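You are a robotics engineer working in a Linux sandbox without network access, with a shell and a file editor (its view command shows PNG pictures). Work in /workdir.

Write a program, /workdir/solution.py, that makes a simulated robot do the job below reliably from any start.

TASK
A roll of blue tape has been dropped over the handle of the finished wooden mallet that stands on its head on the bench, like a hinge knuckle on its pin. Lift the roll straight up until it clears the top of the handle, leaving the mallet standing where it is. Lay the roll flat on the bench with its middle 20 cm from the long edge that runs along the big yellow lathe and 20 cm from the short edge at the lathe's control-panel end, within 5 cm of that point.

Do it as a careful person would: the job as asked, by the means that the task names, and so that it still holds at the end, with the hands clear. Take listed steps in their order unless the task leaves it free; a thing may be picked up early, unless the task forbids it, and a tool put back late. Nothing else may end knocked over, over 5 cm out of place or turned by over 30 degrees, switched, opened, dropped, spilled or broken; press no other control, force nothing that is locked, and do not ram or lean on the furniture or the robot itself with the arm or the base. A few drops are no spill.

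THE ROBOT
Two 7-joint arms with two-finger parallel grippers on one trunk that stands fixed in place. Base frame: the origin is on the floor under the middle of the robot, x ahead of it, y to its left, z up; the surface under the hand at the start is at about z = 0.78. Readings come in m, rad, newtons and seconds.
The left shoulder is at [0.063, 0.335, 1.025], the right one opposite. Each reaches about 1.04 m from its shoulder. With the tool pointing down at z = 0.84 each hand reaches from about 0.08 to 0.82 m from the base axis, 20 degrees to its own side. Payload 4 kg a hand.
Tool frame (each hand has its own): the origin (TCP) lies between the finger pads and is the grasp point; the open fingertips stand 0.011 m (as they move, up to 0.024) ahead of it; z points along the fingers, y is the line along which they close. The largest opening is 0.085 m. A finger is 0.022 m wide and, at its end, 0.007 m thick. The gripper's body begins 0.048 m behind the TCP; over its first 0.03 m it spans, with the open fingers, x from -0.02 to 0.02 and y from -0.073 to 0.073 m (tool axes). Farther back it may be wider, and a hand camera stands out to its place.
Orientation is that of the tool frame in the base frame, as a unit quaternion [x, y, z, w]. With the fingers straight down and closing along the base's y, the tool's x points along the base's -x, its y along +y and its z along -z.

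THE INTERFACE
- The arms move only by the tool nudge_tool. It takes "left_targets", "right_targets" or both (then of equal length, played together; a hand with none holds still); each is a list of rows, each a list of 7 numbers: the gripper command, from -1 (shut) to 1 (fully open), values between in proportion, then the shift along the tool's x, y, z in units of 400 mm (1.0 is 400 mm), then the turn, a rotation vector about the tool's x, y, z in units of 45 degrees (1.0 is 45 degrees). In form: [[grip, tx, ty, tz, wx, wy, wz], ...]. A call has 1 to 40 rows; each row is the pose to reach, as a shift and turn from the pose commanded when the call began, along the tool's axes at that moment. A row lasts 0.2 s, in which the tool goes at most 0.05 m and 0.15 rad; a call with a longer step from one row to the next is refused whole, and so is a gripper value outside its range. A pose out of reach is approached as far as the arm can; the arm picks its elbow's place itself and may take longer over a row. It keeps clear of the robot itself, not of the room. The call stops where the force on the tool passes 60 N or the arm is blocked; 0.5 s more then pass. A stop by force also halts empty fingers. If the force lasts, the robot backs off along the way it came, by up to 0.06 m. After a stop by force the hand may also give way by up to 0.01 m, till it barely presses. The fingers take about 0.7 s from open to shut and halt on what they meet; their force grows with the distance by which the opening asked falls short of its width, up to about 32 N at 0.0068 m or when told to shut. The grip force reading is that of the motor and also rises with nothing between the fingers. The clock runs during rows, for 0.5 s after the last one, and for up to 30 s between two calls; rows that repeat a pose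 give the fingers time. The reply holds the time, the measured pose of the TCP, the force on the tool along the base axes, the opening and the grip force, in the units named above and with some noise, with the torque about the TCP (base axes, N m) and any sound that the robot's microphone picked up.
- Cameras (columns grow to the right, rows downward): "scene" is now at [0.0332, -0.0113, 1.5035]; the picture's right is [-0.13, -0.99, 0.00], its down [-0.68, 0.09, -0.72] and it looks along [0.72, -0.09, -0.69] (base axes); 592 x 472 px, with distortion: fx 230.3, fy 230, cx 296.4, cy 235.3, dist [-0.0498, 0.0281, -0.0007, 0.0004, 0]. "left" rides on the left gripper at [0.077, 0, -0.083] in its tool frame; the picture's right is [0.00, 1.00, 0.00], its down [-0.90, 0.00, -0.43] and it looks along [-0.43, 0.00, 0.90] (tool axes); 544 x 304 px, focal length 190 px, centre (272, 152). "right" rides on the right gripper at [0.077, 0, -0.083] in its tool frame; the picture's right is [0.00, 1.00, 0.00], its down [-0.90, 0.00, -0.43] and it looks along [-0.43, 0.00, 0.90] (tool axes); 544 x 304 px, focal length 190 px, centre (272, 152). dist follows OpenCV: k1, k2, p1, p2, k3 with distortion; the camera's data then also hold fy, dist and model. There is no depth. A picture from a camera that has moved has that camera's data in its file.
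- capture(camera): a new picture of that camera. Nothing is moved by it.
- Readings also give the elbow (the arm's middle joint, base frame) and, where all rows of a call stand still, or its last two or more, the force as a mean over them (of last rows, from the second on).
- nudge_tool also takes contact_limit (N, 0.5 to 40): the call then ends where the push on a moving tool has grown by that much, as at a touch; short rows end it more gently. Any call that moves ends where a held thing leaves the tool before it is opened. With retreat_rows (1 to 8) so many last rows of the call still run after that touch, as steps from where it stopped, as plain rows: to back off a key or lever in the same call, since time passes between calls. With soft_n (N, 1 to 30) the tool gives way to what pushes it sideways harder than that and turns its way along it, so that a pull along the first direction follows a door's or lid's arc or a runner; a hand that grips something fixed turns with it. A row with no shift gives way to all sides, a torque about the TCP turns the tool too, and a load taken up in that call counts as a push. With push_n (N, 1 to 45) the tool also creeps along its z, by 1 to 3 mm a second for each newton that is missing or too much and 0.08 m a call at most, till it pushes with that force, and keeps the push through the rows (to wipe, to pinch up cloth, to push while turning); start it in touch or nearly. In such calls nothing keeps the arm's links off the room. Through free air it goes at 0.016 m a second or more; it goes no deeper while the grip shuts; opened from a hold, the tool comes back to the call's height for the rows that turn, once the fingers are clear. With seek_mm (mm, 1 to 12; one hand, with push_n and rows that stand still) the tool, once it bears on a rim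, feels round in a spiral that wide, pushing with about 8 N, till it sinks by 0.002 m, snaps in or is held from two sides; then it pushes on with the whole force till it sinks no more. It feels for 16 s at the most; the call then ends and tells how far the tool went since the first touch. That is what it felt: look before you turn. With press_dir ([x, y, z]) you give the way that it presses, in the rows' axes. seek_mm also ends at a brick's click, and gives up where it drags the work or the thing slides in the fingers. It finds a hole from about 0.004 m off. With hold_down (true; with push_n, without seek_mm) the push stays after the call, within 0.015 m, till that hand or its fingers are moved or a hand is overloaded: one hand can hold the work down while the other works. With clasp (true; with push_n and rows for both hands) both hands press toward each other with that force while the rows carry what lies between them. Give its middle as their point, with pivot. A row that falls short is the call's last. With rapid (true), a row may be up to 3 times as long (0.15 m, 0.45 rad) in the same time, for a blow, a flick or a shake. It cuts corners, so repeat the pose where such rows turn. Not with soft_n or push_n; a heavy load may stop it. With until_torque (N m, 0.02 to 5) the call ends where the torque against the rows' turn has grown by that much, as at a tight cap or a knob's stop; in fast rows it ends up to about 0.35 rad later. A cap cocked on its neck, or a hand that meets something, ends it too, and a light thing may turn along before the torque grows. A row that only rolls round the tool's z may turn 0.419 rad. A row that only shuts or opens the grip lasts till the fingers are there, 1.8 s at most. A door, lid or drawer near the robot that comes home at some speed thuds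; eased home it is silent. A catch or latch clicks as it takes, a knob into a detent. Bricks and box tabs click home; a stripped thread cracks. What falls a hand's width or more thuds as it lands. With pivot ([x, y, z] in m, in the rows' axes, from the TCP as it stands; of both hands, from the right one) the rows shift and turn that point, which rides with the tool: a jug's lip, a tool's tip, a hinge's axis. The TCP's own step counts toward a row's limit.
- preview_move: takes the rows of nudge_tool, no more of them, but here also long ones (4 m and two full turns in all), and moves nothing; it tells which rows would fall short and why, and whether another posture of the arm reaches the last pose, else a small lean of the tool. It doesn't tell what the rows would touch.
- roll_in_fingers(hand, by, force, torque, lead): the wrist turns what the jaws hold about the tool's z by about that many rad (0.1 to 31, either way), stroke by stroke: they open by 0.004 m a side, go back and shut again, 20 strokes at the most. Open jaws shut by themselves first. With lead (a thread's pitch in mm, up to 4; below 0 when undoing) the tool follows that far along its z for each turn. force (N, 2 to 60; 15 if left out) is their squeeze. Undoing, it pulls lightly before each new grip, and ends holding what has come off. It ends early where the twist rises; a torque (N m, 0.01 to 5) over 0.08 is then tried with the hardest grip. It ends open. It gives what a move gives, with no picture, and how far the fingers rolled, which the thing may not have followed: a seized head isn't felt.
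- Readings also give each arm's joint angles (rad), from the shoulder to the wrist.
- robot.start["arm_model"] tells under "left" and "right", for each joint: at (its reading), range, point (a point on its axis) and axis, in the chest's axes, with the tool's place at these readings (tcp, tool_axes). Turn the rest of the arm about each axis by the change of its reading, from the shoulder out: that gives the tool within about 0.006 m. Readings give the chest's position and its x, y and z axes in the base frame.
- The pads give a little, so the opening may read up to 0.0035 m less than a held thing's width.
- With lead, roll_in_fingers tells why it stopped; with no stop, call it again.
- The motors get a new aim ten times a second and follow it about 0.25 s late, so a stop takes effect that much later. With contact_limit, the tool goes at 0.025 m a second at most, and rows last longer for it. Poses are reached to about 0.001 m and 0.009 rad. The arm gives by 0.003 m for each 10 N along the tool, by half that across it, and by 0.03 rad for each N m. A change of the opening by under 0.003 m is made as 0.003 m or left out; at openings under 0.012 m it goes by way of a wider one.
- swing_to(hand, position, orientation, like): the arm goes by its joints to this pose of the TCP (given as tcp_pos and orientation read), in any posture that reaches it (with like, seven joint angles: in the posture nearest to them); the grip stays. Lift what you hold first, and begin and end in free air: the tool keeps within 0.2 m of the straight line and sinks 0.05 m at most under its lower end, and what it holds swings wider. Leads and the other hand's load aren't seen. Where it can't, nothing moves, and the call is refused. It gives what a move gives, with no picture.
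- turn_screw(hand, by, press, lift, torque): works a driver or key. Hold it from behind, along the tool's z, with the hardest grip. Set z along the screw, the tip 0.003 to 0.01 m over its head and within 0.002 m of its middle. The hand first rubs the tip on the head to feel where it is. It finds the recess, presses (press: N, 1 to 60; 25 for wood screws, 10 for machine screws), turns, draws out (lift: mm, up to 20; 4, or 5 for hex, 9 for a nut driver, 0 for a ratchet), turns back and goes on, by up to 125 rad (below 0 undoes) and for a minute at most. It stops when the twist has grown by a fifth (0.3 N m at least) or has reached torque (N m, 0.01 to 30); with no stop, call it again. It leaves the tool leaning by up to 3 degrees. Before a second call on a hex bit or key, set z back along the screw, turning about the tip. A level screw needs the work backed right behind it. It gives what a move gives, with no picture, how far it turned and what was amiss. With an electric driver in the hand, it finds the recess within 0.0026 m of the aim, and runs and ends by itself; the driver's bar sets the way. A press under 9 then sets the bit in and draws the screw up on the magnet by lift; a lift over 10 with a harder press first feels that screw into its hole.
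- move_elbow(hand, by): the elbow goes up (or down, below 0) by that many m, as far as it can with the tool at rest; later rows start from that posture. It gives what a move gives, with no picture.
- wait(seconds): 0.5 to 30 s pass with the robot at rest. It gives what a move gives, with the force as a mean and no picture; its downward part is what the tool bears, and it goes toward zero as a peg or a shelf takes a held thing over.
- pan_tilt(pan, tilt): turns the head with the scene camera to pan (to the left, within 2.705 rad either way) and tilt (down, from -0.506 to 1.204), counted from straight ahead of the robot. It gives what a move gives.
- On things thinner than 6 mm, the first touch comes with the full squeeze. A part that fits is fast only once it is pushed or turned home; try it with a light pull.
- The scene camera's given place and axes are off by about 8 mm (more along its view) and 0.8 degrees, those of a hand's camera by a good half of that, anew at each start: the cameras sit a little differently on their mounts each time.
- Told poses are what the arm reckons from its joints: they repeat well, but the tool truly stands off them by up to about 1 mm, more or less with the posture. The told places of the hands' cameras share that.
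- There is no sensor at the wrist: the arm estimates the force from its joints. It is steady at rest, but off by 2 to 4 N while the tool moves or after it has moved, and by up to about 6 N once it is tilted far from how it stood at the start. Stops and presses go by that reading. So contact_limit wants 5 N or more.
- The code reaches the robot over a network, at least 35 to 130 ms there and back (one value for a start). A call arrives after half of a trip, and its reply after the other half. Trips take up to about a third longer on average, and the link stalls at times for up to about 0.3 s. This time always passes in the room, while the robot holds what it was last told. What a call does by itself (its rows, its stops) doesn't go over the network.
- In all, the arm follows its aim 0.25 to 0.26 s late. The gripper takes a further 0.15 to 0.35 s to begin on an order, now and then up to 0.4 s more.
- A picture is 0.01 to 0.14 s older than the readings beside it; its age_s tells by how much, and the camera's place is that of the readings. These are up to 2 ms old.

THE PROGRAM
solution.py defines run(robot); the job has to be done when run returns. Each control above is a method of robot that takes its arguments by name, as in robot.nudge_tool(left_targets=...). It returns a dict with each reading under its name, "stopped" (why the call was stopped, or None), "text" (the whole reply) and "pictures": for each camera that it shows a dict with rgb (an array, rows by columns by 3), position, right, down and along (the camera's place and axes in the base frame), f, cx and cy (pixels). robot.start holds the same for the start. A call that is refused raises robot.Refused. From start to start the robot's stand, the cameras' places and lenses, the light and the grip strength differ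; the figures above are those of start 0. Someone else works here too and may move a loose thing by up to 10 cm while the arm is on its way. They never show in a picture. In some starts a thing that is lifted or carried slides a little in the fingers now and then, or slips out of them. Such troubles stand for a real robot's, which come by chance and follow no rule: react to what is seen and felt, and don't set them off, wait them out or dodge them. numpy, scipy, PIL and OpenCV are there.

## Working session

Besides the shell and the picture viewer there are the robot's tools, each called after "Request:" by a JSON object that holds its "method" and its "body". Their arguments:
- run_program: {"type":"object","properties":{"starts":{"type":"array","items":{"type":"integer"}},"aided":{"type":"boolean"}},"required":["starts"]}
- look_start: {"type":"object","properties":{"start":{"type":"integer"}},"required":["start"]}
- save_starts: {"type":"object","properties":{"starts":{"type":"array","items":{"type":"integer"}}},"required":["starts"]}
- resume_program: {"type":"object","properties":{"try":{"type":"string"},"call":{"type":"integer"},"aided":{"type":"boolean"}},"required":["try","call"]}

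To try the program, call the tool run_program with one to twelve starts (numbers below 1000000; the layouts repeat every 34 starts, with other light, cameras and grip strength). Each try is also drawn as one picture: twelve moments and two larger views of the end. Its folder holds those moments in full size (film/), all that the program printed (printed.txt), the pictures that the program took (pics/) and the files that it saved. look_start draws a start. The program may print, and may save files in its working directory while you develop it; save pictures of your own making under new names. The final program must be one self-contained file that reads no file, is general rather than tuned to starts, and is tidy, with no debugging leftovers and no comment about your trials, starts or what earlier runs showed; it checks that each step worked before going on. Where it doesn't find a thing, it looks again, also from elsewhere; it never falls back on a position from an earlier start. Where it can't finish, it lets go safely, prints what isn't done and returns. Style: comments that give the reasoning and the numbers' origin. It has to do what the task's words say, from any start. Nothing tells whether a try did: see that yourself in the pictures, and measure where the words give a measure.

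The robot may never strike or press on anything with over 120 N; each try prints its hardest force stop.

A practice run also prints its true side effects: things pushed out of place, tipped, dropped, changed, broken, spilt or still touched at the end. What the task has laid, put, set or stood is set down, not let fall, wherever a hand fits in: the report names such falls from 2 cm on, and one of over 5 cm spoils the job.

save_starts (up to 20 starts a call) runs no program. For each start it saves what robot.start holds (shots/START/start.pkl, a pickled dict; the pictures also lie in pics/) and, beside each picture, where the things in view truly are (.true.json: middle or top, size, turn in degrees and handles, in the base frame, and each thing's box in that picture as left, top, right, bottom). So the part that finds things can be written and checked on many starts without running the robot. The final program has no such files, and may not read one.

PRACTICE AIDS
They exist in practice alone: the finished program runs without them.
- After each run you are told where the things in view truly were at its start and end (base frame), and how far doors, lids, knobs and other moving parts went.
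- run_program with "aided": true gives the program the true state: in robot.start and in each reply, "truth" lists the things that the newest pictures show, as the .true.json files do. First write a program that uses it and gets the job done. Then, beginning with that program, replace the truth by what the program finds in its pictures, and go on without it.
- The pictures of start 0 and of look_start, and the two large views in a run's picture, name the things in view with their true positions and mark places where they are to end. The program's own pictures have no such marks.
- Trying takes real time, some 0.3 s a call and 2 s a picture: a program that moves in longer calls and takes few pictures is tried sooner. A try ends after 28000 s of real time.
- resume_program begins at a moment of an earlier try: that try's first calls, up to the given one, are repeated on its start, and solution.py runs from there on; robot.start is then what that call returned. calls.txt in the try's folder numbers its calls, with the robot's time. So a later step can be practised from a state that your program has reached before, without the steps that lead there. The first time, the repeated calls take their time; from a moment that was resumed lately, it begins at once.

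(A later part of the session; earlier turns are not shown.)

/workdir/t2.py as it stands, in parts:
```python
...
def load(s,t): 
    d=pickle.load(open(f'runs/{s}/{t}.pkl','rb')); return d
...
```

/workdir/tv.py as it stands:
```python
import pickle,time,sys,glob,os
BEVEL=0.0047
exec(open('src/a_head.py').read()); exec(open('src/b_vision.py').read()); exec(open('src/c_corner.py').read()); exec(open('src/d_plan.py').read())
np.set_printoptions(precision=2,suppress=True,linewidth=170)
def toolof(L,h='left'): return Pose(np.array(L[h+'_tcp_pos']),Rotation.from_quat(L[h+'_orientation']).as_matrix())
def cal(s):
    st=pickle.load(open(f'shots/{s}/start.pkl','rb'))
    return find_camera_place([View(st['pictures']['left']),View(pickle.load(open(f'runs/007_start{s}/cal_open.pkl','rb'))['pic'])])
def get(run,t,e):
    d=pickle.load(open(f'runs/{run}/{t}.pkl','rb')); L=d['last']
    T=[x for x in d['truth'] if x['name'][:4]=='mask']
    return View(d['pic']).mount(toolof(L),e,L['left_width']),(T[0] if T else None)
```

View /workdir/runs/012_start5/film.png

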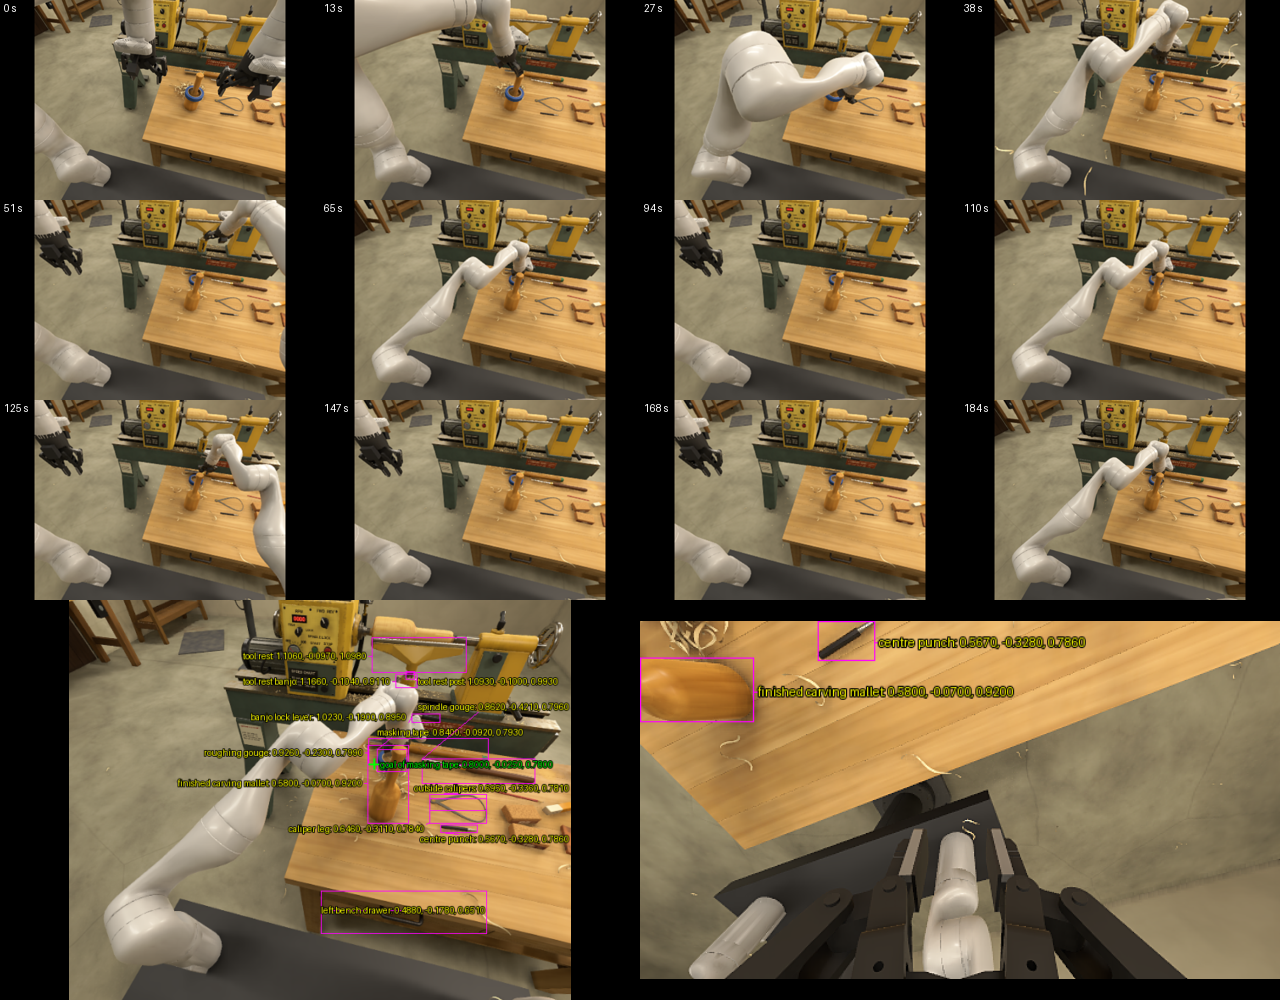

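```bash
cd /workdir; for s in 0 3 12; do echo == $s; cut -c1-170 runs/012_start$s/log.txt | sed -n '/survey/,$p' | sed 's/j \[.*\]//' ; done | head -260
```

```text
== 0
  16.3 survey -> None 
  16.3     find_roll #4 Roll([ 0.5287 -0.071   0.9088] tilt 4.0) err [-1.3 -1.  -1.2] true tilt 0 mallet [0.53, -0.07, 0.92] 0.07s
  16.3 locate -> Roll([ 0.5287 -0.071   0.9088] tilt 4.0) 
  23.9       move left 15 [0.4539, -0.09, 0.9839] w 0.0349 F [-1.3, 4.9, 0.4]  
  23.9 approach -> Grip(side -160 tip 22 lean -20 d 0.015 flip 0) 
  23.9     find_roll #5 Roll([ 0.5302 -0.0695  0.9083] tilt 1.2) err [ 0.2  0.5 -1.7] true tilt 0 mallet [0.53, -0.07, 0.92] 0.06s
  25.0       move left 2 [0.4674, -0.0863, 0.9472] w 0.0349 F [-1.5, 2.5, -0.6]  
  25.0     find_roll #6 Roll([ 0.5299 -0.0699  0.9089] tilt 0.8) err [-0.1  0.1 -1.1] true tilt 0 mallet [0.53, -0.07, 0.92] 0.04s
  26.9       move left 6 [0.4767, -0.0809, 0.924] w 0.0349 F [-1.1, 0.8, -0.7]  
  28.0       move left 1 [0.4768, -0.082, 0.9247] w 0.0275 F [-1.8, 0.9, -0.3]  
  29.2       move left 3 [0.472, -0.084, 0.9221] w 0.0185 F [-3.5, 0.6, 0.6]  
  29.2 take -> True 
  31.8       move left 10 [0.474, -0.0788, 1.1272] w 0.0185 F [-1.1, 1.7, 1.0]  
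  31.8     find_roll #7 Roll([ 0.5253 -0.066   1.1171] tilt 14.8) err [-0.7  0.  -1.9] true tilt 14 mallet [0.53, -0.07, 0.92] 0.08s
  31.8 check_hold -> True depth(mid tip) 12.6 mm, misalign -8.5 deg, w 0.0185
  31.8 lift_off -> True 
  35.4       move left 12 [0.7008, -0.0371, 0.8631] w 0.0185 F [-1.4, 3.9, -0.8]  
  35.4     find_roll #8 Roll([ 0.7479 -0.025   0.8401] tilt 0.4) err [-1.1 -1.   0.1] true tilt 1 mallet [0.53, -0.07, 0.92] 0.04s
  35.4 check_hold -> True depth(mid tip) 12.7 mm, misalign -8.8 deg, w 0.0185
  36.7       move left 3 [0.6998, -0.0344, 0.8294] w 0.0185 F [-0.7, 3.4, -0.3]  
  38.3       move left 5 [0.7001, -0.0334, 0.8149] w 0.0181 F [-0.4, 4.9, 1.4]  
  38.3     find_roll #9 Roll([ 0.7477 -0.0214  0.7953] tilt 4.9) err [-1.3  0.6 -1.7] true tilt 5 mallet [0.53, -0.07, 0.92] 0.07s
  38.3 check_hold -> True depth(mid tip) 12.3 mm, misalign -4.0 deg, w 0.0181
  40.4       move left 1 [0.6997, -0.0345, 0.8149] w 0.034 F [-1.4, 3.5, -0.5]  
  42.0       move left 5 [0.6994, -0.0346, 0.8858] w 0.034 F [-1.9, 1.9, 0.9]  
  42.0 lay -> True 
  42.0     find_roll #10 Roll([0.7649 0.0034 0.7962] tilt 6.7) err [-1.1 -0.6  0.2] true tilt 3 mallet [0.53, -0.07, 0.92] 0.08s
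  42.0 locate -> Roll([0.7649 0.0034 0.7962] tilt 6.7) 
  42.0 lies_in_place -> False 
  42.0     find_roll #11 Roll([0.7685 0.0051 0.7957] tilt 6.7) err [-1.5 -0.9 -0.3] true tilt 4 mallet [0.53, -0.07, 0.92] 0.07s
  42.0 locate -> Roll([0.7685 0.0051 0.7957] tilt 6.7) 
  45.1       move left 7 [0.7412, -0.032, 0.8846] w 0.034 F [-0.6, 1.0, -0.2]  
  45.1 approach -> Grip(side -120 tip 0 lean -20 d 0.022 flip 0) 
  45.1     find_roll #12 Roll([0.7745 0.0074 0.7913] tilt 0.5) err [-0.5 -0.6 -1.7] true tilt 0 mallet [0.53, -0.07, 0.92] 0.09s
  46.4       move left 3 [0.7472, -0.0301, 0.8403] w 0.034 F [-1.4, 1.2, 2.4]  
  46.4     find_roll #13 Roll([0.7745 0.0075 0.7912] tilt 0.6) err [-0.5 -0.5 -1.8] true tilt 0 mallet [0.53, -0.07, 0.92] 0.07s
  48.8       move left 8 [0.7468, -0.0292, 0.8063] w 0.034 F [-0.8, 2.4, -0.3]  
  50.5       move left 3 [0.7466, -0.0288, 0.8061] w 0.0189 F [-0.1, 2.7, -1.0]  
  50.5 take -> True 
  52.0       move left 4 [0.7467, -0.0292, 0.8517] w 0.0172 F [0.0, 1.3, -1.1]  
  52.0     find_roll #14 Roll([0.7736 0.0079 0.8335] tilt 7.2) err [-1.4 -0.1 -1.5] true tilt 8 mallet [0.53, -0.07, 0.92] 0.06s
  52.0 check_hold -> True depth(mid tip) 17.6 mm, misalign 0.3 deg, w 0.0172
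  52.0 lift_from_bench -> True 
  53.5       move left 2 [0.7213, -0.061, 0.8558] w 0.0 F [-1.2, -0.1, 1.4]  stopped in row 2 (left hand): the held thing left the t
          short by [-0.0005 -0.0003 -0.0004] 0.007
  53.5 check_hold -> False 
  53.5 lay -> False 
  54.8       move left 1 [0.7213, -0.0609, 0.8559] w 0.034 F [-1.1, -0.1, 1.3]  
  54.8     find_roll #15 Roll([ 0.7559 -0.0331  0.7914] tilt 0.3) err [-1.1 -0.1 -0.6] true tilt 0 mallet [0.53, -0.07, 0.92] 0.05s
  54.8 locate -> Roll([ 0.7559 -0.0331  0.7914] tilt 0.3) 
  56.0       move left 2 [0.7277, -0.0702, 0.8802] w 0.034 F [-3.4, 3.2, 1.6]  
  56.0 approach -> Grip(side -120 tip 0 lean -20 d 0.022 flip 0) 
  56.0     find_roll #16 Roll([ 0.7562 -0.0332  0.7917] tilt 0.6) err [-0.8 -0.2 -0.3] true tilt 0 mallet [0.53, -0.07, 0.92] 0.06s
  57.4       move left 3 [0.7297, -0.0703, 0.8396] w 0.034 F [-1.8, 3.6, 1.9]  
  57.4     find_roll #17 Roll([ 0.7561 -0.0335  0.792 ] tilt 0.6) err [-0.9 -0.5 -0. ] true tilt 0 mallet [0.53, -0.07, 0.92] 0.06s
  60.5       move left 8 [0.7281, -0.0713, 0.8083] w 0.034 F [-1.1, 1.5, -0.2]  
  62.3       move left 3 [0.7283, -0.0717, 0.8085] w 0.0199 F [-2.7, 0.5, 1.4]  
  62.3 take -> True 
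  63.6       move left 4 [0.7287, -0.0718, 0.8542] w 0.0199 F [-2.8, 1.8, -0.8]  
  63.6     find_roll #18 Roll([ 0.7549 -0.0338  0.8367] tilt 0.6) err [-1.1 -0.8 -1.3] true tilt 0 mallet [0.53, -0.07, 0.92] 0.04s
  63.6 check_hold -> True depth(mid tip) 17.5 mm, misalign 0.6 deg, w 0.0199
  63.6 lift_from_bench -> True 
  64.5       move left 1 [0.7203, -0.0602, 0.8552] w 0.0199 F [-1.5, 1.2, 0.5]  
  64.5     find_roll #19 Roll([ 0.7465 -0.0224  0.8374] tilt 0.2) err [-1.5 -0.4 -1.6] true tilt 1 mallet [0.53, -0.07, 0.92] 0.04s
  64.5 check_hold -> True depth(mid tip) 17.5 mm, misalign 0.6 deg, w 0.0199
  65.7       move left 2 [0.7201, -0.0599, 0.8245] w 0.0199 F [-2.7, 2.5, 0.9]  
  67.2       move left 5 [0.7212, -0.0605, 0.8083] w 0.0199 F [-1.4, 1.4, 1.8]  
  67.2     find_roll #20 Roll([ 0.7473 -0.0227  0.7908] tilt 0.4) err [-0.7 -0.7 -2.2] true tilt 0 mallet [0.53, -0.07, 0.92] 0.08s
  67.2 check_hold -> True depth(mid tip) 17.6 mm, misalign 0.9 deg, w 0.0199
  68.5       move left 1 [0.7213, -0.0603, 0.8072] w 0.0344 F [-0.9, 1.4, -0.3]  
  70.3       move left 6 [0.7207, -0.0595, 0.882] w 0.0344 F [-0.1, 1.9, -0.2]  
  70.3 lay -> True 
  70.3     find_roll #21 Roll([ 0.7475 -0.0224  0.7914] tilt 0.5) err [-1.5 -0.4 -0.6] true tilt 0 mallet [0.53, -0.07, 0.92] 0.08s
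  70.3 locate -> Roll([ 0.7475 -0.0224  0.7914] tilt 0.5) 
  70.3 lies_in_place -> True 
  73.0     find_roll #22 Roll([ 0.7475 -0.0224  0.7914] tilt 0.5) err [-1.5 -0.4 -0.6] true tilt 0 mallet [0.53, -0.07, 0.92] 0.06s
  73.0 locate -> Roll([ 0.7475 -0.0224  0.7914] tilt 0.5) 
  73.0 lies_in_place -> True 
  75.7     find_roll #23 Roll([ 0.7475 -0.0224  0.7914] tilt 0.5) err [-1.5 -0.4 -0.6] true tilt 0 mallet [0.53, -0.07, 0.92] 0.06s
  75.7 locate -> Roll([ 0.7475 -0.0224  0.7914] tilt 0.5) 
  75.7 lies_in_place -> True 
  77.8       move left 7 [0.6829, 0.0119, 1.1279] w 0.0853 F [-0.8, -0.4, -0.2]  
== 3
  16.0 survey -> None 
  16.0     find_roll #4 None  mallet [0.58, -0.02, 0.92] 0.06s
  19.4       move left 6 [0.5329, 0.0164, 1.1275] w 0.0851 F [0.1, 1.4, 0.9]  
  19.4     find_roll #5 Roll([ 0.5792 -0.0194  0.9087] tilt 11.3) err [-0.8  0.6 -1.3] true tilt 0 mallet [0.58, -0.02, 0.92] 0.10s
  19.4 locate -> Roll([ 0.5792 -0.0194  0.9087] tilt 11.3) 
  22.1       move left 4 [0.5181, -0.0413, 0.9896] w 0.0296 F [-0.3, -0.5, 0.2]  
  22.1 approach -> Grip(side -140 tip 8 lean -20 d 0.015 flip 0) 
  22.1     find_roll #6 Roll([ 0.5804 -0.0194  0.9082] tilt 1.8) err [ 0.4  0.6 -1.8] true tilt 0 mallet [0.58, -0.02, 0.92] 0.07s
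  23.5       move left 3 [0.5344, -0.0495, 0.954] w 0.0296 F [-1.7, -0.3, 2.3]  
  23.5     find_roll #7 Roll([ 0.5825 -0.0192  0.9097] tilt 1.5) err [ 0.5  0.8 -1.3] true tilt 1 mallet [0.582, -0.02, 0.921] 0.06s
  23.5 take -> False 
  23.5     find_roll #8 Roll([ 0.5825 -0.0191  0.91  ] tilt 1.5) err [ 0.5  0.9 -1. ] true tilt 1 mallet [0.582, -0.02, 0.921] 0.06s
  23.5 locate -> Roll([ 0.5825 -0.0191  0.91  ] tilt 1.5) 
  27.0       move left 2 [0.5176, -0.0649, 0.9865] w 0.0348 F [-0.1, 1.7, 0.1]  
  27.0 approach -> Grip(side -140 tip 22 lean -20 d 0.015 flip 0) 
  27.0     find_roll #9 Roll([ 0.5801 -0.0189  0.909 ] tilt 1.1) err [ 0.1  1.1 -1. ] true tilt 0 mallet [0.58, -0.02, 0.92] 0.08s
  28.3       move left 3 [0.527, -0.0545, 0.9471] w 0.0348 F [-0.2, 1.8, 0.5]  
  28.3     find_roll #10 Roll([ 0.5805 -0.0191  0.9088] tilt 0.9) err [ 0.5  0.9 -1.2] true tilt 0 mallet [0.58, -0.02, 0.92] 0.05s
  30.2       move left 6 [0.5345, -0.0491, 0.9247] w 0.0348 F [-0.3, 2.3, 0.4]  
  31.2       move left 1 [0.5345, -0.0491, 0.9258] w 0.0278 F [-0.9, 2.3, -0.1]  
  32.3       move left 3 [0.53, -0.0527, 0.9237] w 0.0189 F [-2.8, 0.5, 0.1]  
  32.3 take -> True 
  34.0       move left 10 [0.5329, -0.0484, 1.0228] w 0.0 F [-0.5, 0.7, 0.3]  stopped in row 7 (left hand): the held thing left the 
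          short by [ 0.0009  0.0003 -0.1046] 0.005
  34.0 check_hold -> False 
  34.0 lift_off -> False 
  35.1       move left 1 [0.5327, -0.0484, 1.023] w 0.034 F [0.6, 1.2, -1.7]  
  35.1     find_roll #11 Roll([ 0.5859 -0.0319  0.9048] tilt 25.7) err [-0.1  1.1 -2.2] true tilt 25 mallet [0.582, -0.019, 0.92] 0.07s
  35.1 locate -> Roll([ 0.5859 -0.0319  0.9048] tilt 25.7) 
  38.0       move left 6 [0.5172, -0.0845, 0.9732] w 0.034 F [0.1, 2.0, 0.5]  
  38.0 approach -> Grip(side -161 tip 22 lean -20 d 0.015 flip 0) 
  38.0     find_roll #12 Roll([ 0.5865 -0.0309  0.9052] tilt 26.6) err [ 0.5  2.1 -1.8] true tilt 25 mallet [0.582, -0.019, 0.92] 0.08s
  39.2       move left 2 [0.53, -0.0639, 0.9409] w 0.034 F [1.0, 0.5, -0.5]  
  39.2     find_roll #13 Roll([ 0.5866 -0.0313  0.9054] tilt 26.2) err [ 0.6  1.7 -1.6] true tilt 25 mallet [0.582, -0.019, 0.92] 0.06s
  41.1       move left 6 [0.5355, -0.0516, 0.9218] w 0.034 F [-0.6, 0.3, 2.0]  
  42.2       move left 1 [0.5358, -0.0515, 0.9218] w 0.0281 F [0.6, -0.1, 1.2]  
  44.2       move left 3 [0.5306, -0.0528, 0.9205] w 0.0189 F [1.0, 2.6, 0.3]  
  44.2 take -> True 
  46.7       move left 10 [0.5269, -0.0331, 1.1373] w 0.0189 F [1.2, 1.5, -1.9]  
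  46.7     find_roll #14 Roll([ 0.5773 -0.0186  1.1322] tilt 30.4) err [ 1.3  1.4 -0.8] true tilt 30 mallet [0.591, -0.021, 0.92] 1.33s
  46.7 check_hold -> True depth(mid tip) 10.9 mm, misalign 0.9 deg, w 0.0189
  46.7 lift_off -> True 
  51.7       move left 13 [0.7487, 0.0218, 0.8669] w 0.0185 F [-1.0, 0.1, 1.4]  
  51.7     find_roll #15 Roll([0.7958 0.0294 0.8456] tilt 4.9) err [ 0.8  1.4 -0.4] true tilt 5 mallet [0.591, -0.021, 0.92] 0.05s
  51.7 check_hold -> True depth(mid tip) 11.4 mm, misalign 1.2 deg, w 0.0185
  53.8       move left 3 [0.75, 0.0143, 0.8296] w 0.0185 F [-0.4, 0.7, -0.7]  
  55.1       move left 4 [0.7509, 0.0146, 0.8172] w 0.0185 F [1.2, 0.3, 4.6]  
  55.1     find_roll #16 Roll([0.7956 0.0312 0.7955] tilt 4.1) err [ 0.6  1.2 -1.5] true tilt 4 mallet [0.591, -0.021, 0.92] 0.06s
  55.1 check_hold -> True depth(mid tip) 11.4 mm, misalign 1.1 deg, w 0.0185
  57.2       move left 1 [0.7506, 0.0147, 0.8154] w 0.0344 F [-0.4, 1.8, 0.7]  
  59.7       move left 6 [0.7503, 0.0146, 0.8897] w 0.0344 F [-1.0, 1.8, 0.5]  
  59.7 lay -> True 
  59.7     find_roll #17 Roll([0.797  0.0325 0.792 ] tilt 1.6) err [-0.   1.5 -1. ] true tilt 1 mallet [0.591, -0.021, 0.92] 0.06s
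  59.7 locate -> Roll([0.797  0.0325 0.792 ] tilt 1.6) 
  59.7 lies_in_place -> True 
  62.4     find_roll #18 Roll([0.7969 0.0325 0.792 ] tilt 1.6) err [-0.1  1.5 -1. ] true tilt 1 mallet [0.591, -0.021, 0.92] 0.07s
  62.4 locate -> Roll([0.7969 0.0325 0.792 ] tilt 1.6) 
  62.4 lies_in_place -> True 
  65.0     find_roll #19 Roll([0.7969 0.0328 0.792 ] tilt 1.6) err [-0.1  1.8 -1. ] true tilt 1 mallet [0.591, -0.021, 0.92] 0.07s
  65.0 locate -> Roll([0.7969 0.0328 0.792 ] tilt 1.6) 
  65.0 lies_in_place -> True 
  67.8       move left 10 [0.7276, 0.0578, 1.1285] w 0.0847 F [0.2, 1.1, -0.2]  
== 12
  15.7 survey -> None 
  15.7     find_roll #4 Roll([ 0.5287 -0.068   0.9087] tilt 3.4) err [-1.3  2.  -1.3] true tilt 0 mallet [0.53, -0.07, 0.92] 0.04s
  15.7 locate -> Roll([ 0.5287 -0.068   0.9087] tilt 3.4) 
  21.9       move left 15 [0.4537, -0.0882, 0.9843] w 0.0344 F [-2.7, 0.0, -0.4]  
  21.9 approach -> Grip(side -160 tip 22 lean -20 d 0.015 flip 0) 
  21.9     find_roll #5 Roll([ 0.5316 -0.0695  0.9088] tilt 1.3) err [ 1.6  0.5 -1.2] true tilt 0 mallet [0.53, -0.07, 0.92] 0.07s
  23.2       move left 3 [0.4682, -0.0858, 0.9472] w 0.0344 F [-2.4, -0.1, -1.5]  
  23.2     find_roll #6 Roll([ 0.5308 -0.0699  0.9092] tilt 1.1) err [ 0.8  0.1 -0.8] true tilt 0 mallet [0.53, -0.07, 0.92] 0.04s
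  25.1       move left 6 [0.478, -0.0817, 0.9251] w 0.0344 F [-0.7, -0.1, -0.4]  
  26.3       move left 1 [0.478, -0.0816, 0.9251] w 0.0272 F [-0.7, 0.4, -0.4]  
  27.4       move left 3 [0.4734, -0.0837, 0.9224] w 0.0188 F [-3.5, 0.1, -0.8]  
  27.4 take -> True 
  30.0       move left 10 [0.4749, -0.0789, 1.1275] w 0.0188 F [-0.6, 0.0, -2.0]  
  30.0     find_roll #7 Roll([ 0.5262 -0.0667  1.1179] tilt 14.7) err [ 0.2  0.3 -0.1] true tilt 14 mallet [0.53, -0.07, 0.92] 0.08s
  30.0 check_hold -> True depth(mid tip) 13.0 mm, misalign -8.6 deg, w 0.0188
  30.0 lift_off -> True 
  33.8       move left 12 [0.7005, -0.0319, 0.8604] w 0.0 F [-0.5, 0.2, -0.1]  stopped in row 12 (left hand): the held thing left th
          short by [-0.0003  0.0007  0.0003] 0.006
  33.8 check_hold -> False 
  33.8 lay -> False 
  35.1       move left 1 [0.7004, -0.0319, 0.8604] w 0.034 F [-2.1, 0.7, 0.4]  
  35.1     find_roll #8 Roll([ 0.8555 -0.0174  0.8152] tilt 25.6) err [ 0.5 -0.4  0.2] true tilt 155 mallet [0.53, -0.07, 0.92] 0.05s
  35.1 locate -> Roll([ 0.8555 -0.0174  0.8152] tilt 25.6) 
  39.3       move left 17 [0.8139, 0.0463, 0.8787] w 0.034 F [0.7, 0.1, -1.6]  
  39.3 approach -> Grip(side 97 tip 0 lean 20 d 0.022 flip 0) 
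  39.3     find_roll #9 Roll([ 0.8552 -0.0161  0.814 ] tilt 25.2) err [ 0.2  0.9 -1. ] true tilt 155 mallet [0.53, -0.07, 0.92] 0.05s
  40.4       move left 2 [0.8275, 0.0384, 0.8425] w 0.034 F [-1.7, 0.1, -1.5]  
  40.4     find_roll #10 Roll([ 0.8553 -0.0163  0.8141] tilt 25.4) err [ 0.3  0.7 -0.9] true tilt 155 mallet [0.53, -0.07, 0.92] 0.05s
  42.7       move left 8 [0.8391, 0.0302, 0.813] w 0.034 F [-1.5, 0.2, 0.1]  
  44.3       move left 3 [0.8389, 0.0294, 0.8145] w 0.0188 F [-1.6, -1.0, 0.3]  
  44.3 take -> True 
  45.6       move left 4 [0.8388, 0.0293, 0.8588] w 0.0188 F [-2.8, 1.2, -1.7]  
  45.6     find_roll #11 Roll([ 0.8537 -0.0175  0.8586] tilt 25.3) err [-0.3 -0.5 -1.4] true tilt 155 mallet [0.53, -0.07, 0.92] 0.06s
  45.6 check_hold -> True depth(mid tip) 18.3 mm, misalign -0.5 deg, w 0.0188
  45.6 lift_from_bench -> True 
  47.5       move left 5 [0.7363, 0.0235, 0.8545] w 0.0188 F [-0.8, 0.5, -0.9]  
  47.5     find_roll #12 Roll([ 0.748  -0.0209  0.8372] tilt 0.2) err [-1.   0.1 -0.8] true tilt 180 mallet [0.53, -0.07, 0.92] 0.04s
  47.5 check_hold -> True depth(mid tip) 18.2 mm, misalign -0.5 deg, w 0.0188
  48.7       move left 2 [0.736, 0.0237, 0.8236] w 0.0188 F [-0.1, -0.2, 0.2]  
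  50.3       move left 5 [0.7363, 0.0231, 0.8085] w 0.0188 F [-0.8, 3.0, 3.6]  
  50.3     find_roll #13 Roll([ 0.7481 -0.0213  0.7915] tilt 0.1) err [-0.9 -0.3 -1.5] true tilt 180 mallet [0.53, -0.07, 0.92] 0.04s
  50.3 check_hold -> True depth(mid tip) 18.4 mm, misalign -0.3 deg, w 0.0188
  51.6       move left 1 [0.7362, 0.0232, 0.8063] w 0.034 F [0.0, 2.2, 1.0]  
  53.1       move left 5 [0.7358, 0.0231, 0.8809] w 0.034 F [0.2, 1.4, -0.2]  
  53.1 lay -> True 
  53.1     find_roll #14 Roll([ 0.7581 -0.0232  0.7945] tilt 3.3) err [-0.9 -0.2 -0.5] true tilt 178 mallet [0.53, -0.07, 0.92] 0.06s
  53.1 locate -> Roll([ 0.7581 -0.0232  0.7945] tilt 3.3) 
  53.1 lies_in_place -> True 
  55.8     find_roll #15 Roll([ 0.7806 -0.0141  0.7943] tilt 2.7) err [-0.4 -0.1  1.3] true tilt 180 mallet [0.53, -0.07, 0.92] 0.06s
  55.8 locate -> Roll([ 0.7806 -0.0141  0.7943] tilt 2.7) 
  55.8 lies_in_place -> False 
  55.8     find_roll #16 Roll([ 0.7811 -0.013   0.7938] tilt 2.2) err [-0.9  0.  -0.2] true tilt 179 mallet [0.53, -0.07, 0.92] 0.05s
  55.8 locate -> Roll([ 0.7811 -0.013   0.7938] tilt 2.2) 
  58.3       move left 8 [0.7541, -0.0487, 0.8812] w 0.034 F [-2.1, 1.5, -0.2]  
  58.3 approach -> Grip(side -120 tip 0 lean -20 d 0.022 flip 0) 
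  58.3     find_roll #17 Roll([ 0.7911 -0.0007  0.7945] tilt 2.8) err [0.1 0.3 0.5] true tilt 179 mallet [0.53, -0.07, 0.92] 0.04s
  58.3 take -> False 
  58.3     find_roll #18 Roll([0.7927 0.0014 0.7938] tilt 3.4) err [ 0.7  2.4 -0.2] true tilt 178 mallet [0.53, -0.07, 0.92] 0.06s
  58.3 locate -> Roll([0.7927 0.0014 0.7938] tilt 3.4) 
  59.6       move left 1 [0.7644, -0.0372, 0.883] w 0.034 F [-1.4, 1.2, 0.0]  
  59.6 approach -> Grip(side -120 tip 0 lean -20 d 0.022 flip 0) 
  59.6     find_roll #19 Roll([0.7959 0.0053 0.7954] tilt 3.1) err [0.9 0.3 0.4] true tilt 178 mallet [0.53, -0.07, 0.92] 0.07s
  59.6 take -> False 
  59.6     find_roll #20 Roll([0.7962 0.0066 0.7928] tilt 1.1) err [ 0.2  0.6 -2.2] true tilt 177 mallet [0.53, -0.07, 0.92] 0.07s
  59.6 locate -> Roll([0.7962 0.0066 0.7928] tilt 1.1) 
  60.7       move left 1 [0.7685, -0.0306, 0.8818] w 0.034 F [-2.0, -0.2, 1.0]  
  60.7 approach -> Grip(side -120 tip 0 lean -20 d 0.022 flip 0) 
  60.7     find_roll #21 Roll([0.7992 0.0082 0.7954] tilt 3.0) err [0.2 1.2 2.4] true tilt 180 mallet [0.53, -0.07, 0.92] 0.05s
  60.7 take -> False 
  60.7     find_roll #22 Roll([0.7993 0.008  0.7939] tilt 0.9) err [ 0.3  1.  -1.1] true tilt 178 mallet [0.53, -0.07, 0.92] 0.07s
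  60.7 locate -> Roll([0.7993 0.008  0.7939] tilt 0.9) 
  61.8       move left 1 [0.7715, -0.029, 0.8815] w 0.034 F [-2.3, -0.7, 0.3]  
  61.8 approach -> Grip(side -120 tip 0 lean -20 d 0.022 flip 0) 
  61.8     find_roll #23 Roll([0.8011 0.009  0.7942] tilt 2.0) err [ 0.1 -0.  -0.8] true tilt 178 mallet [0.53, -0.07, 0.92] 0.05s
  61.8 take -> False 
  61.8     find_roll #24 Roll([0.8016 0.0094 0.7941] tilt 2.0) err [ 0.6  0.4 -0.9] true tilt 178 mallet [0.53, -0.07, 0.92] 0.06s
  61.8 locate -> Roll([0.8016 0.0094 0.7941] tilt 2.0) 
  63.0       move left 1 [0.7742, -0.0283, 0.8831] w 0.034 F [-1.1, -0.8, 0.4]  
  63.0 approach -> Grip(side -120 tip 0 lean -20 d 0.022 flip 0) 
  63.0     find_roll #25 Roll([0.8034 0.0107 0.7949] tilt 2.7) err [ 0.4 -0.3  2.9] true tilt 180 mallet [0.53, -0.07, 0.92] 0.06s
  63.0 take -> False 
  63.0     find_roll #26 Roll([0.8041 0.0104 0.7954] tilt 2.7) err [ 0.1 -0.6  2.4] true tilt 180 mallet [0.53, -0.07, 0.92] 0.07s
  63.0 locate -> Roll([0.8041 0.0104 0.7954] tilt 2.7) 
  64.7       move left 4 [0.8066, 0.0569, 0.8823] w 0.034 F [-0.6, 0.3, -1.7]  
  64.7 approach -> Grip(side 80 tip 0 lean 20 d 0.022 flip 0) 
  64.7     find_roll #27 Roll([0.8044 0.0118 0.7949] tilt 4.2) err [-0.6  0.8  1.9] true tilt 180 mallet [0.53, -0.07, 0.92] 0.06s
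  64.7 take -> False 
  64.7     find_roll #28 Roll([0.8047 0.0119 0.7947] tilt 4.5) err [-1.3 -0.1  1.7] true tilt 179 mallet [0.53, -0.07, 0.92] 0.06s
  64.7 locate -> Roll([0.8047 0.0119 0.7947] tilt 4.5) 
  65.8       move left 1 [0.8077, 0.0577, 0.8833] w 0.034 F [-1.4, 1.2, -0.7]  
  65.8 approach -> Grip(side 80 tip 0 lean 20 d 0.022 flip 0) 
  65.8     find_roll #29 Roll([0.8061 0.0127 0.7945] tilt 3.5) err [-0.9  0.7 -0.5] true tilt 178 mallet [0.53, -0.07, 0.92] 0.04s
  65.8 take -> False 
  65.8     find_roll #30 Roll([0.8068 0.0131 0.7948] tilt 3.7) err [-0.2  1.1  1.8] true tilt 180 mallet [0.53, -0.07, 0.92] 0.07s
  65.8 locate -> Roll([0.8068 0.0131 0.7948] tilt 3.7) 
  66.9       move left 1 [0.809, 0.0595, 0.8831] w 0.034 F [-3.3, -0.4, 0.7]  
  66.9 approach -> Grip(side 80 tip 0 lean 20 d 0.022 flip 0) 
  66.9     find_roll #31 Roll([0.8076 0.0121 0.7921] tilt 1.1) err [-0.4  1.1 -2.9] true tilt 177 mallet [0.53, -0.07, 0.92] 0.08s
  68.2       move left 3 [0.8122, 0.0579, 0.8411] w 0.034 F [-0.5, 1.5, 1.3]  
  68.2     find_roll #32 Roll([0.808  0.0131 0.7924] tilt 1.5) err [-1.   0.1 -0.6] true tilt 179 mallet [0.53, -0.07, 0.92] 0.05s
  70.5       move left 8 [0.8106, 0.0591, 0.8079] w 0.034 F [-1.8, 0.3, 1.3]  
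  72.2       move left 3 [0.8102, 0.059, 0.8095] w 0.0177 F [-1.6, -0.1, 1.8]  
  72.2 take -> True 
  73.7       move left 4 [0.8108, 0.0595, 0.8535] w 0.0177 F [-1.1, -0.4, -2.3]  
  73.7     find_roll #33 Roll([0.8063 0.014  0.8364] tilt 1.2) err [-0.7  0.  -0.6] true tilt 179 mallet [0.53, -0.07, 0.92] 0.06s
  73.7 check_hold -> True depth(mid tip) 17.9 mm, misalign -0.8 deg, w 0.0177
  73.7 lift_from_bench -> True 
  75.8       move left 2 [0.7522, 0.0237, 0.8551] w 0.0177 F [-1.5, -0.1, -0.4]  
  75.8     find_roll #34 Roll([ 0.7479 -0.0217  0.8376] tilt 0.3) err [-1.1  0.3 -1.4] true tilt 179 mallet [0.53, -0.07, 0.92] 0.05s
  75.8 check_hold -> True depth(mid tip) 17.8 mm, misalign -0.9 deg, w 0.0177
  77.1       move left 2 [0.752, 0.0244, 0.8262] w 0.0177 F [-0.9, 0.9, -1.6]  
  78.8       move left 5 [0.7523, 0.0244, 0.8096] w 0.0177 F [-1.0, 1.9, -0.2]  stopped in row 5 (left hand): the force on the tool 
          short by [0.0001 0.0001 0.0034] 0.002
```

```bash
cd /workdir; cat sv.py; ls runs/012_start12 runs/012_start12/pics | head -80; python - <<'E'
import pickle,cv2,numpy as np
ims=[]
for i in (5,6,8,11,13,14,21,27,33):
    d=pickle.load(open('runs/012_start12/v%02d.pkl'%i,'rb')); ims.append(d['v']['rgb'])
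g=np.vstack([np.hstack(ims[k:k+3]) for k in (0,3,6)])
cv2.imwrite('pics/z0.png',g[...,::-1])
E
```

```text
import sys,pickle,glob
from tv import *
run=sys.argv[1]; ids=[int(a) for a in sys.argv[2].split(',')]; crop=len(sys.argv)>3
ims=[]
for i in ids:
    d=pickle.load(open(f'runs/{run}/v{i:02d}.pkl','rb')); v=View.__new__(View); v.__dict__=d['v']; im=v.rgb[...,::-1].copy()
    if crop:
        T=d['truth'].get('mask'); r=find_roll(v); c=np.array(T['centre']) if T else r.middle
        q=v.project(c); half=float(sys.argv[3])*v.focal/((c-v.eye)@v.axes[:,2]); k=190/half
        im=cv2.warpAffine(im,np.array([[k,0,190-k*q[0]],[0,k,190-k*q[1]]]),(380,380),flags=cv2.INTER_CUBIC)
    cv2.putText(im,str(i),(4,16),0,0.55,(0,0,255),2); ims.append(im)
n=4 if crop else 3
while len(ims)%n: ims.append(ims[0]*0)
cv2.imwrite('pics/z0.png',np.vstack([np.hstack(ims[i:i+n]) for i in range(0,len(ims),n)]))
runs/012_start12:
calls.txt
film
film.png
log.txt
pics
printed.txt
solution.py
v01.pkl
v02.pkl
v03.pkl
v04.pkl
v05.pkl
v06.pkl
v07.pkl
v08.pkl
v09.pkl
v10.pkl
v11.pkl
v12.pkl
v13.pkl
v14.pkl
v15.pkl
v16.pkl
v17.pkl
v18.pkl
v19.pkl
v20.pkl
v21.pkl
v22.pkl
v23.pkl
v24.pkl
v25.pkl
v26.pkl
v27.pkl
v28.pkl
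v29.pkl
v30.pkl
v31.pkl
v32.pkl
v33.pkl
v34.pkl
v35.pkl
v36.pkl
v37.pkl
v38.pkl
v39.pkl

runs/012_start12/pics:
000_left.json
000_left.png
000_right.json
000_right.png
000_scene.json
000_scene.png
007_left.json
007_left.png
009_left.json
009_left.png
010_left.json
010_left.png
011_left.json
011_left.png
014_left.json
014_left.png
016_left.json
016_left.png
022_left.json
022_left.png
026_left.json
026_left.png
029_left.json
029_left.png
031_left.json
031_left.png
036_left.json
036_left.png
038_left.json
038_left.png
041_left.json
```

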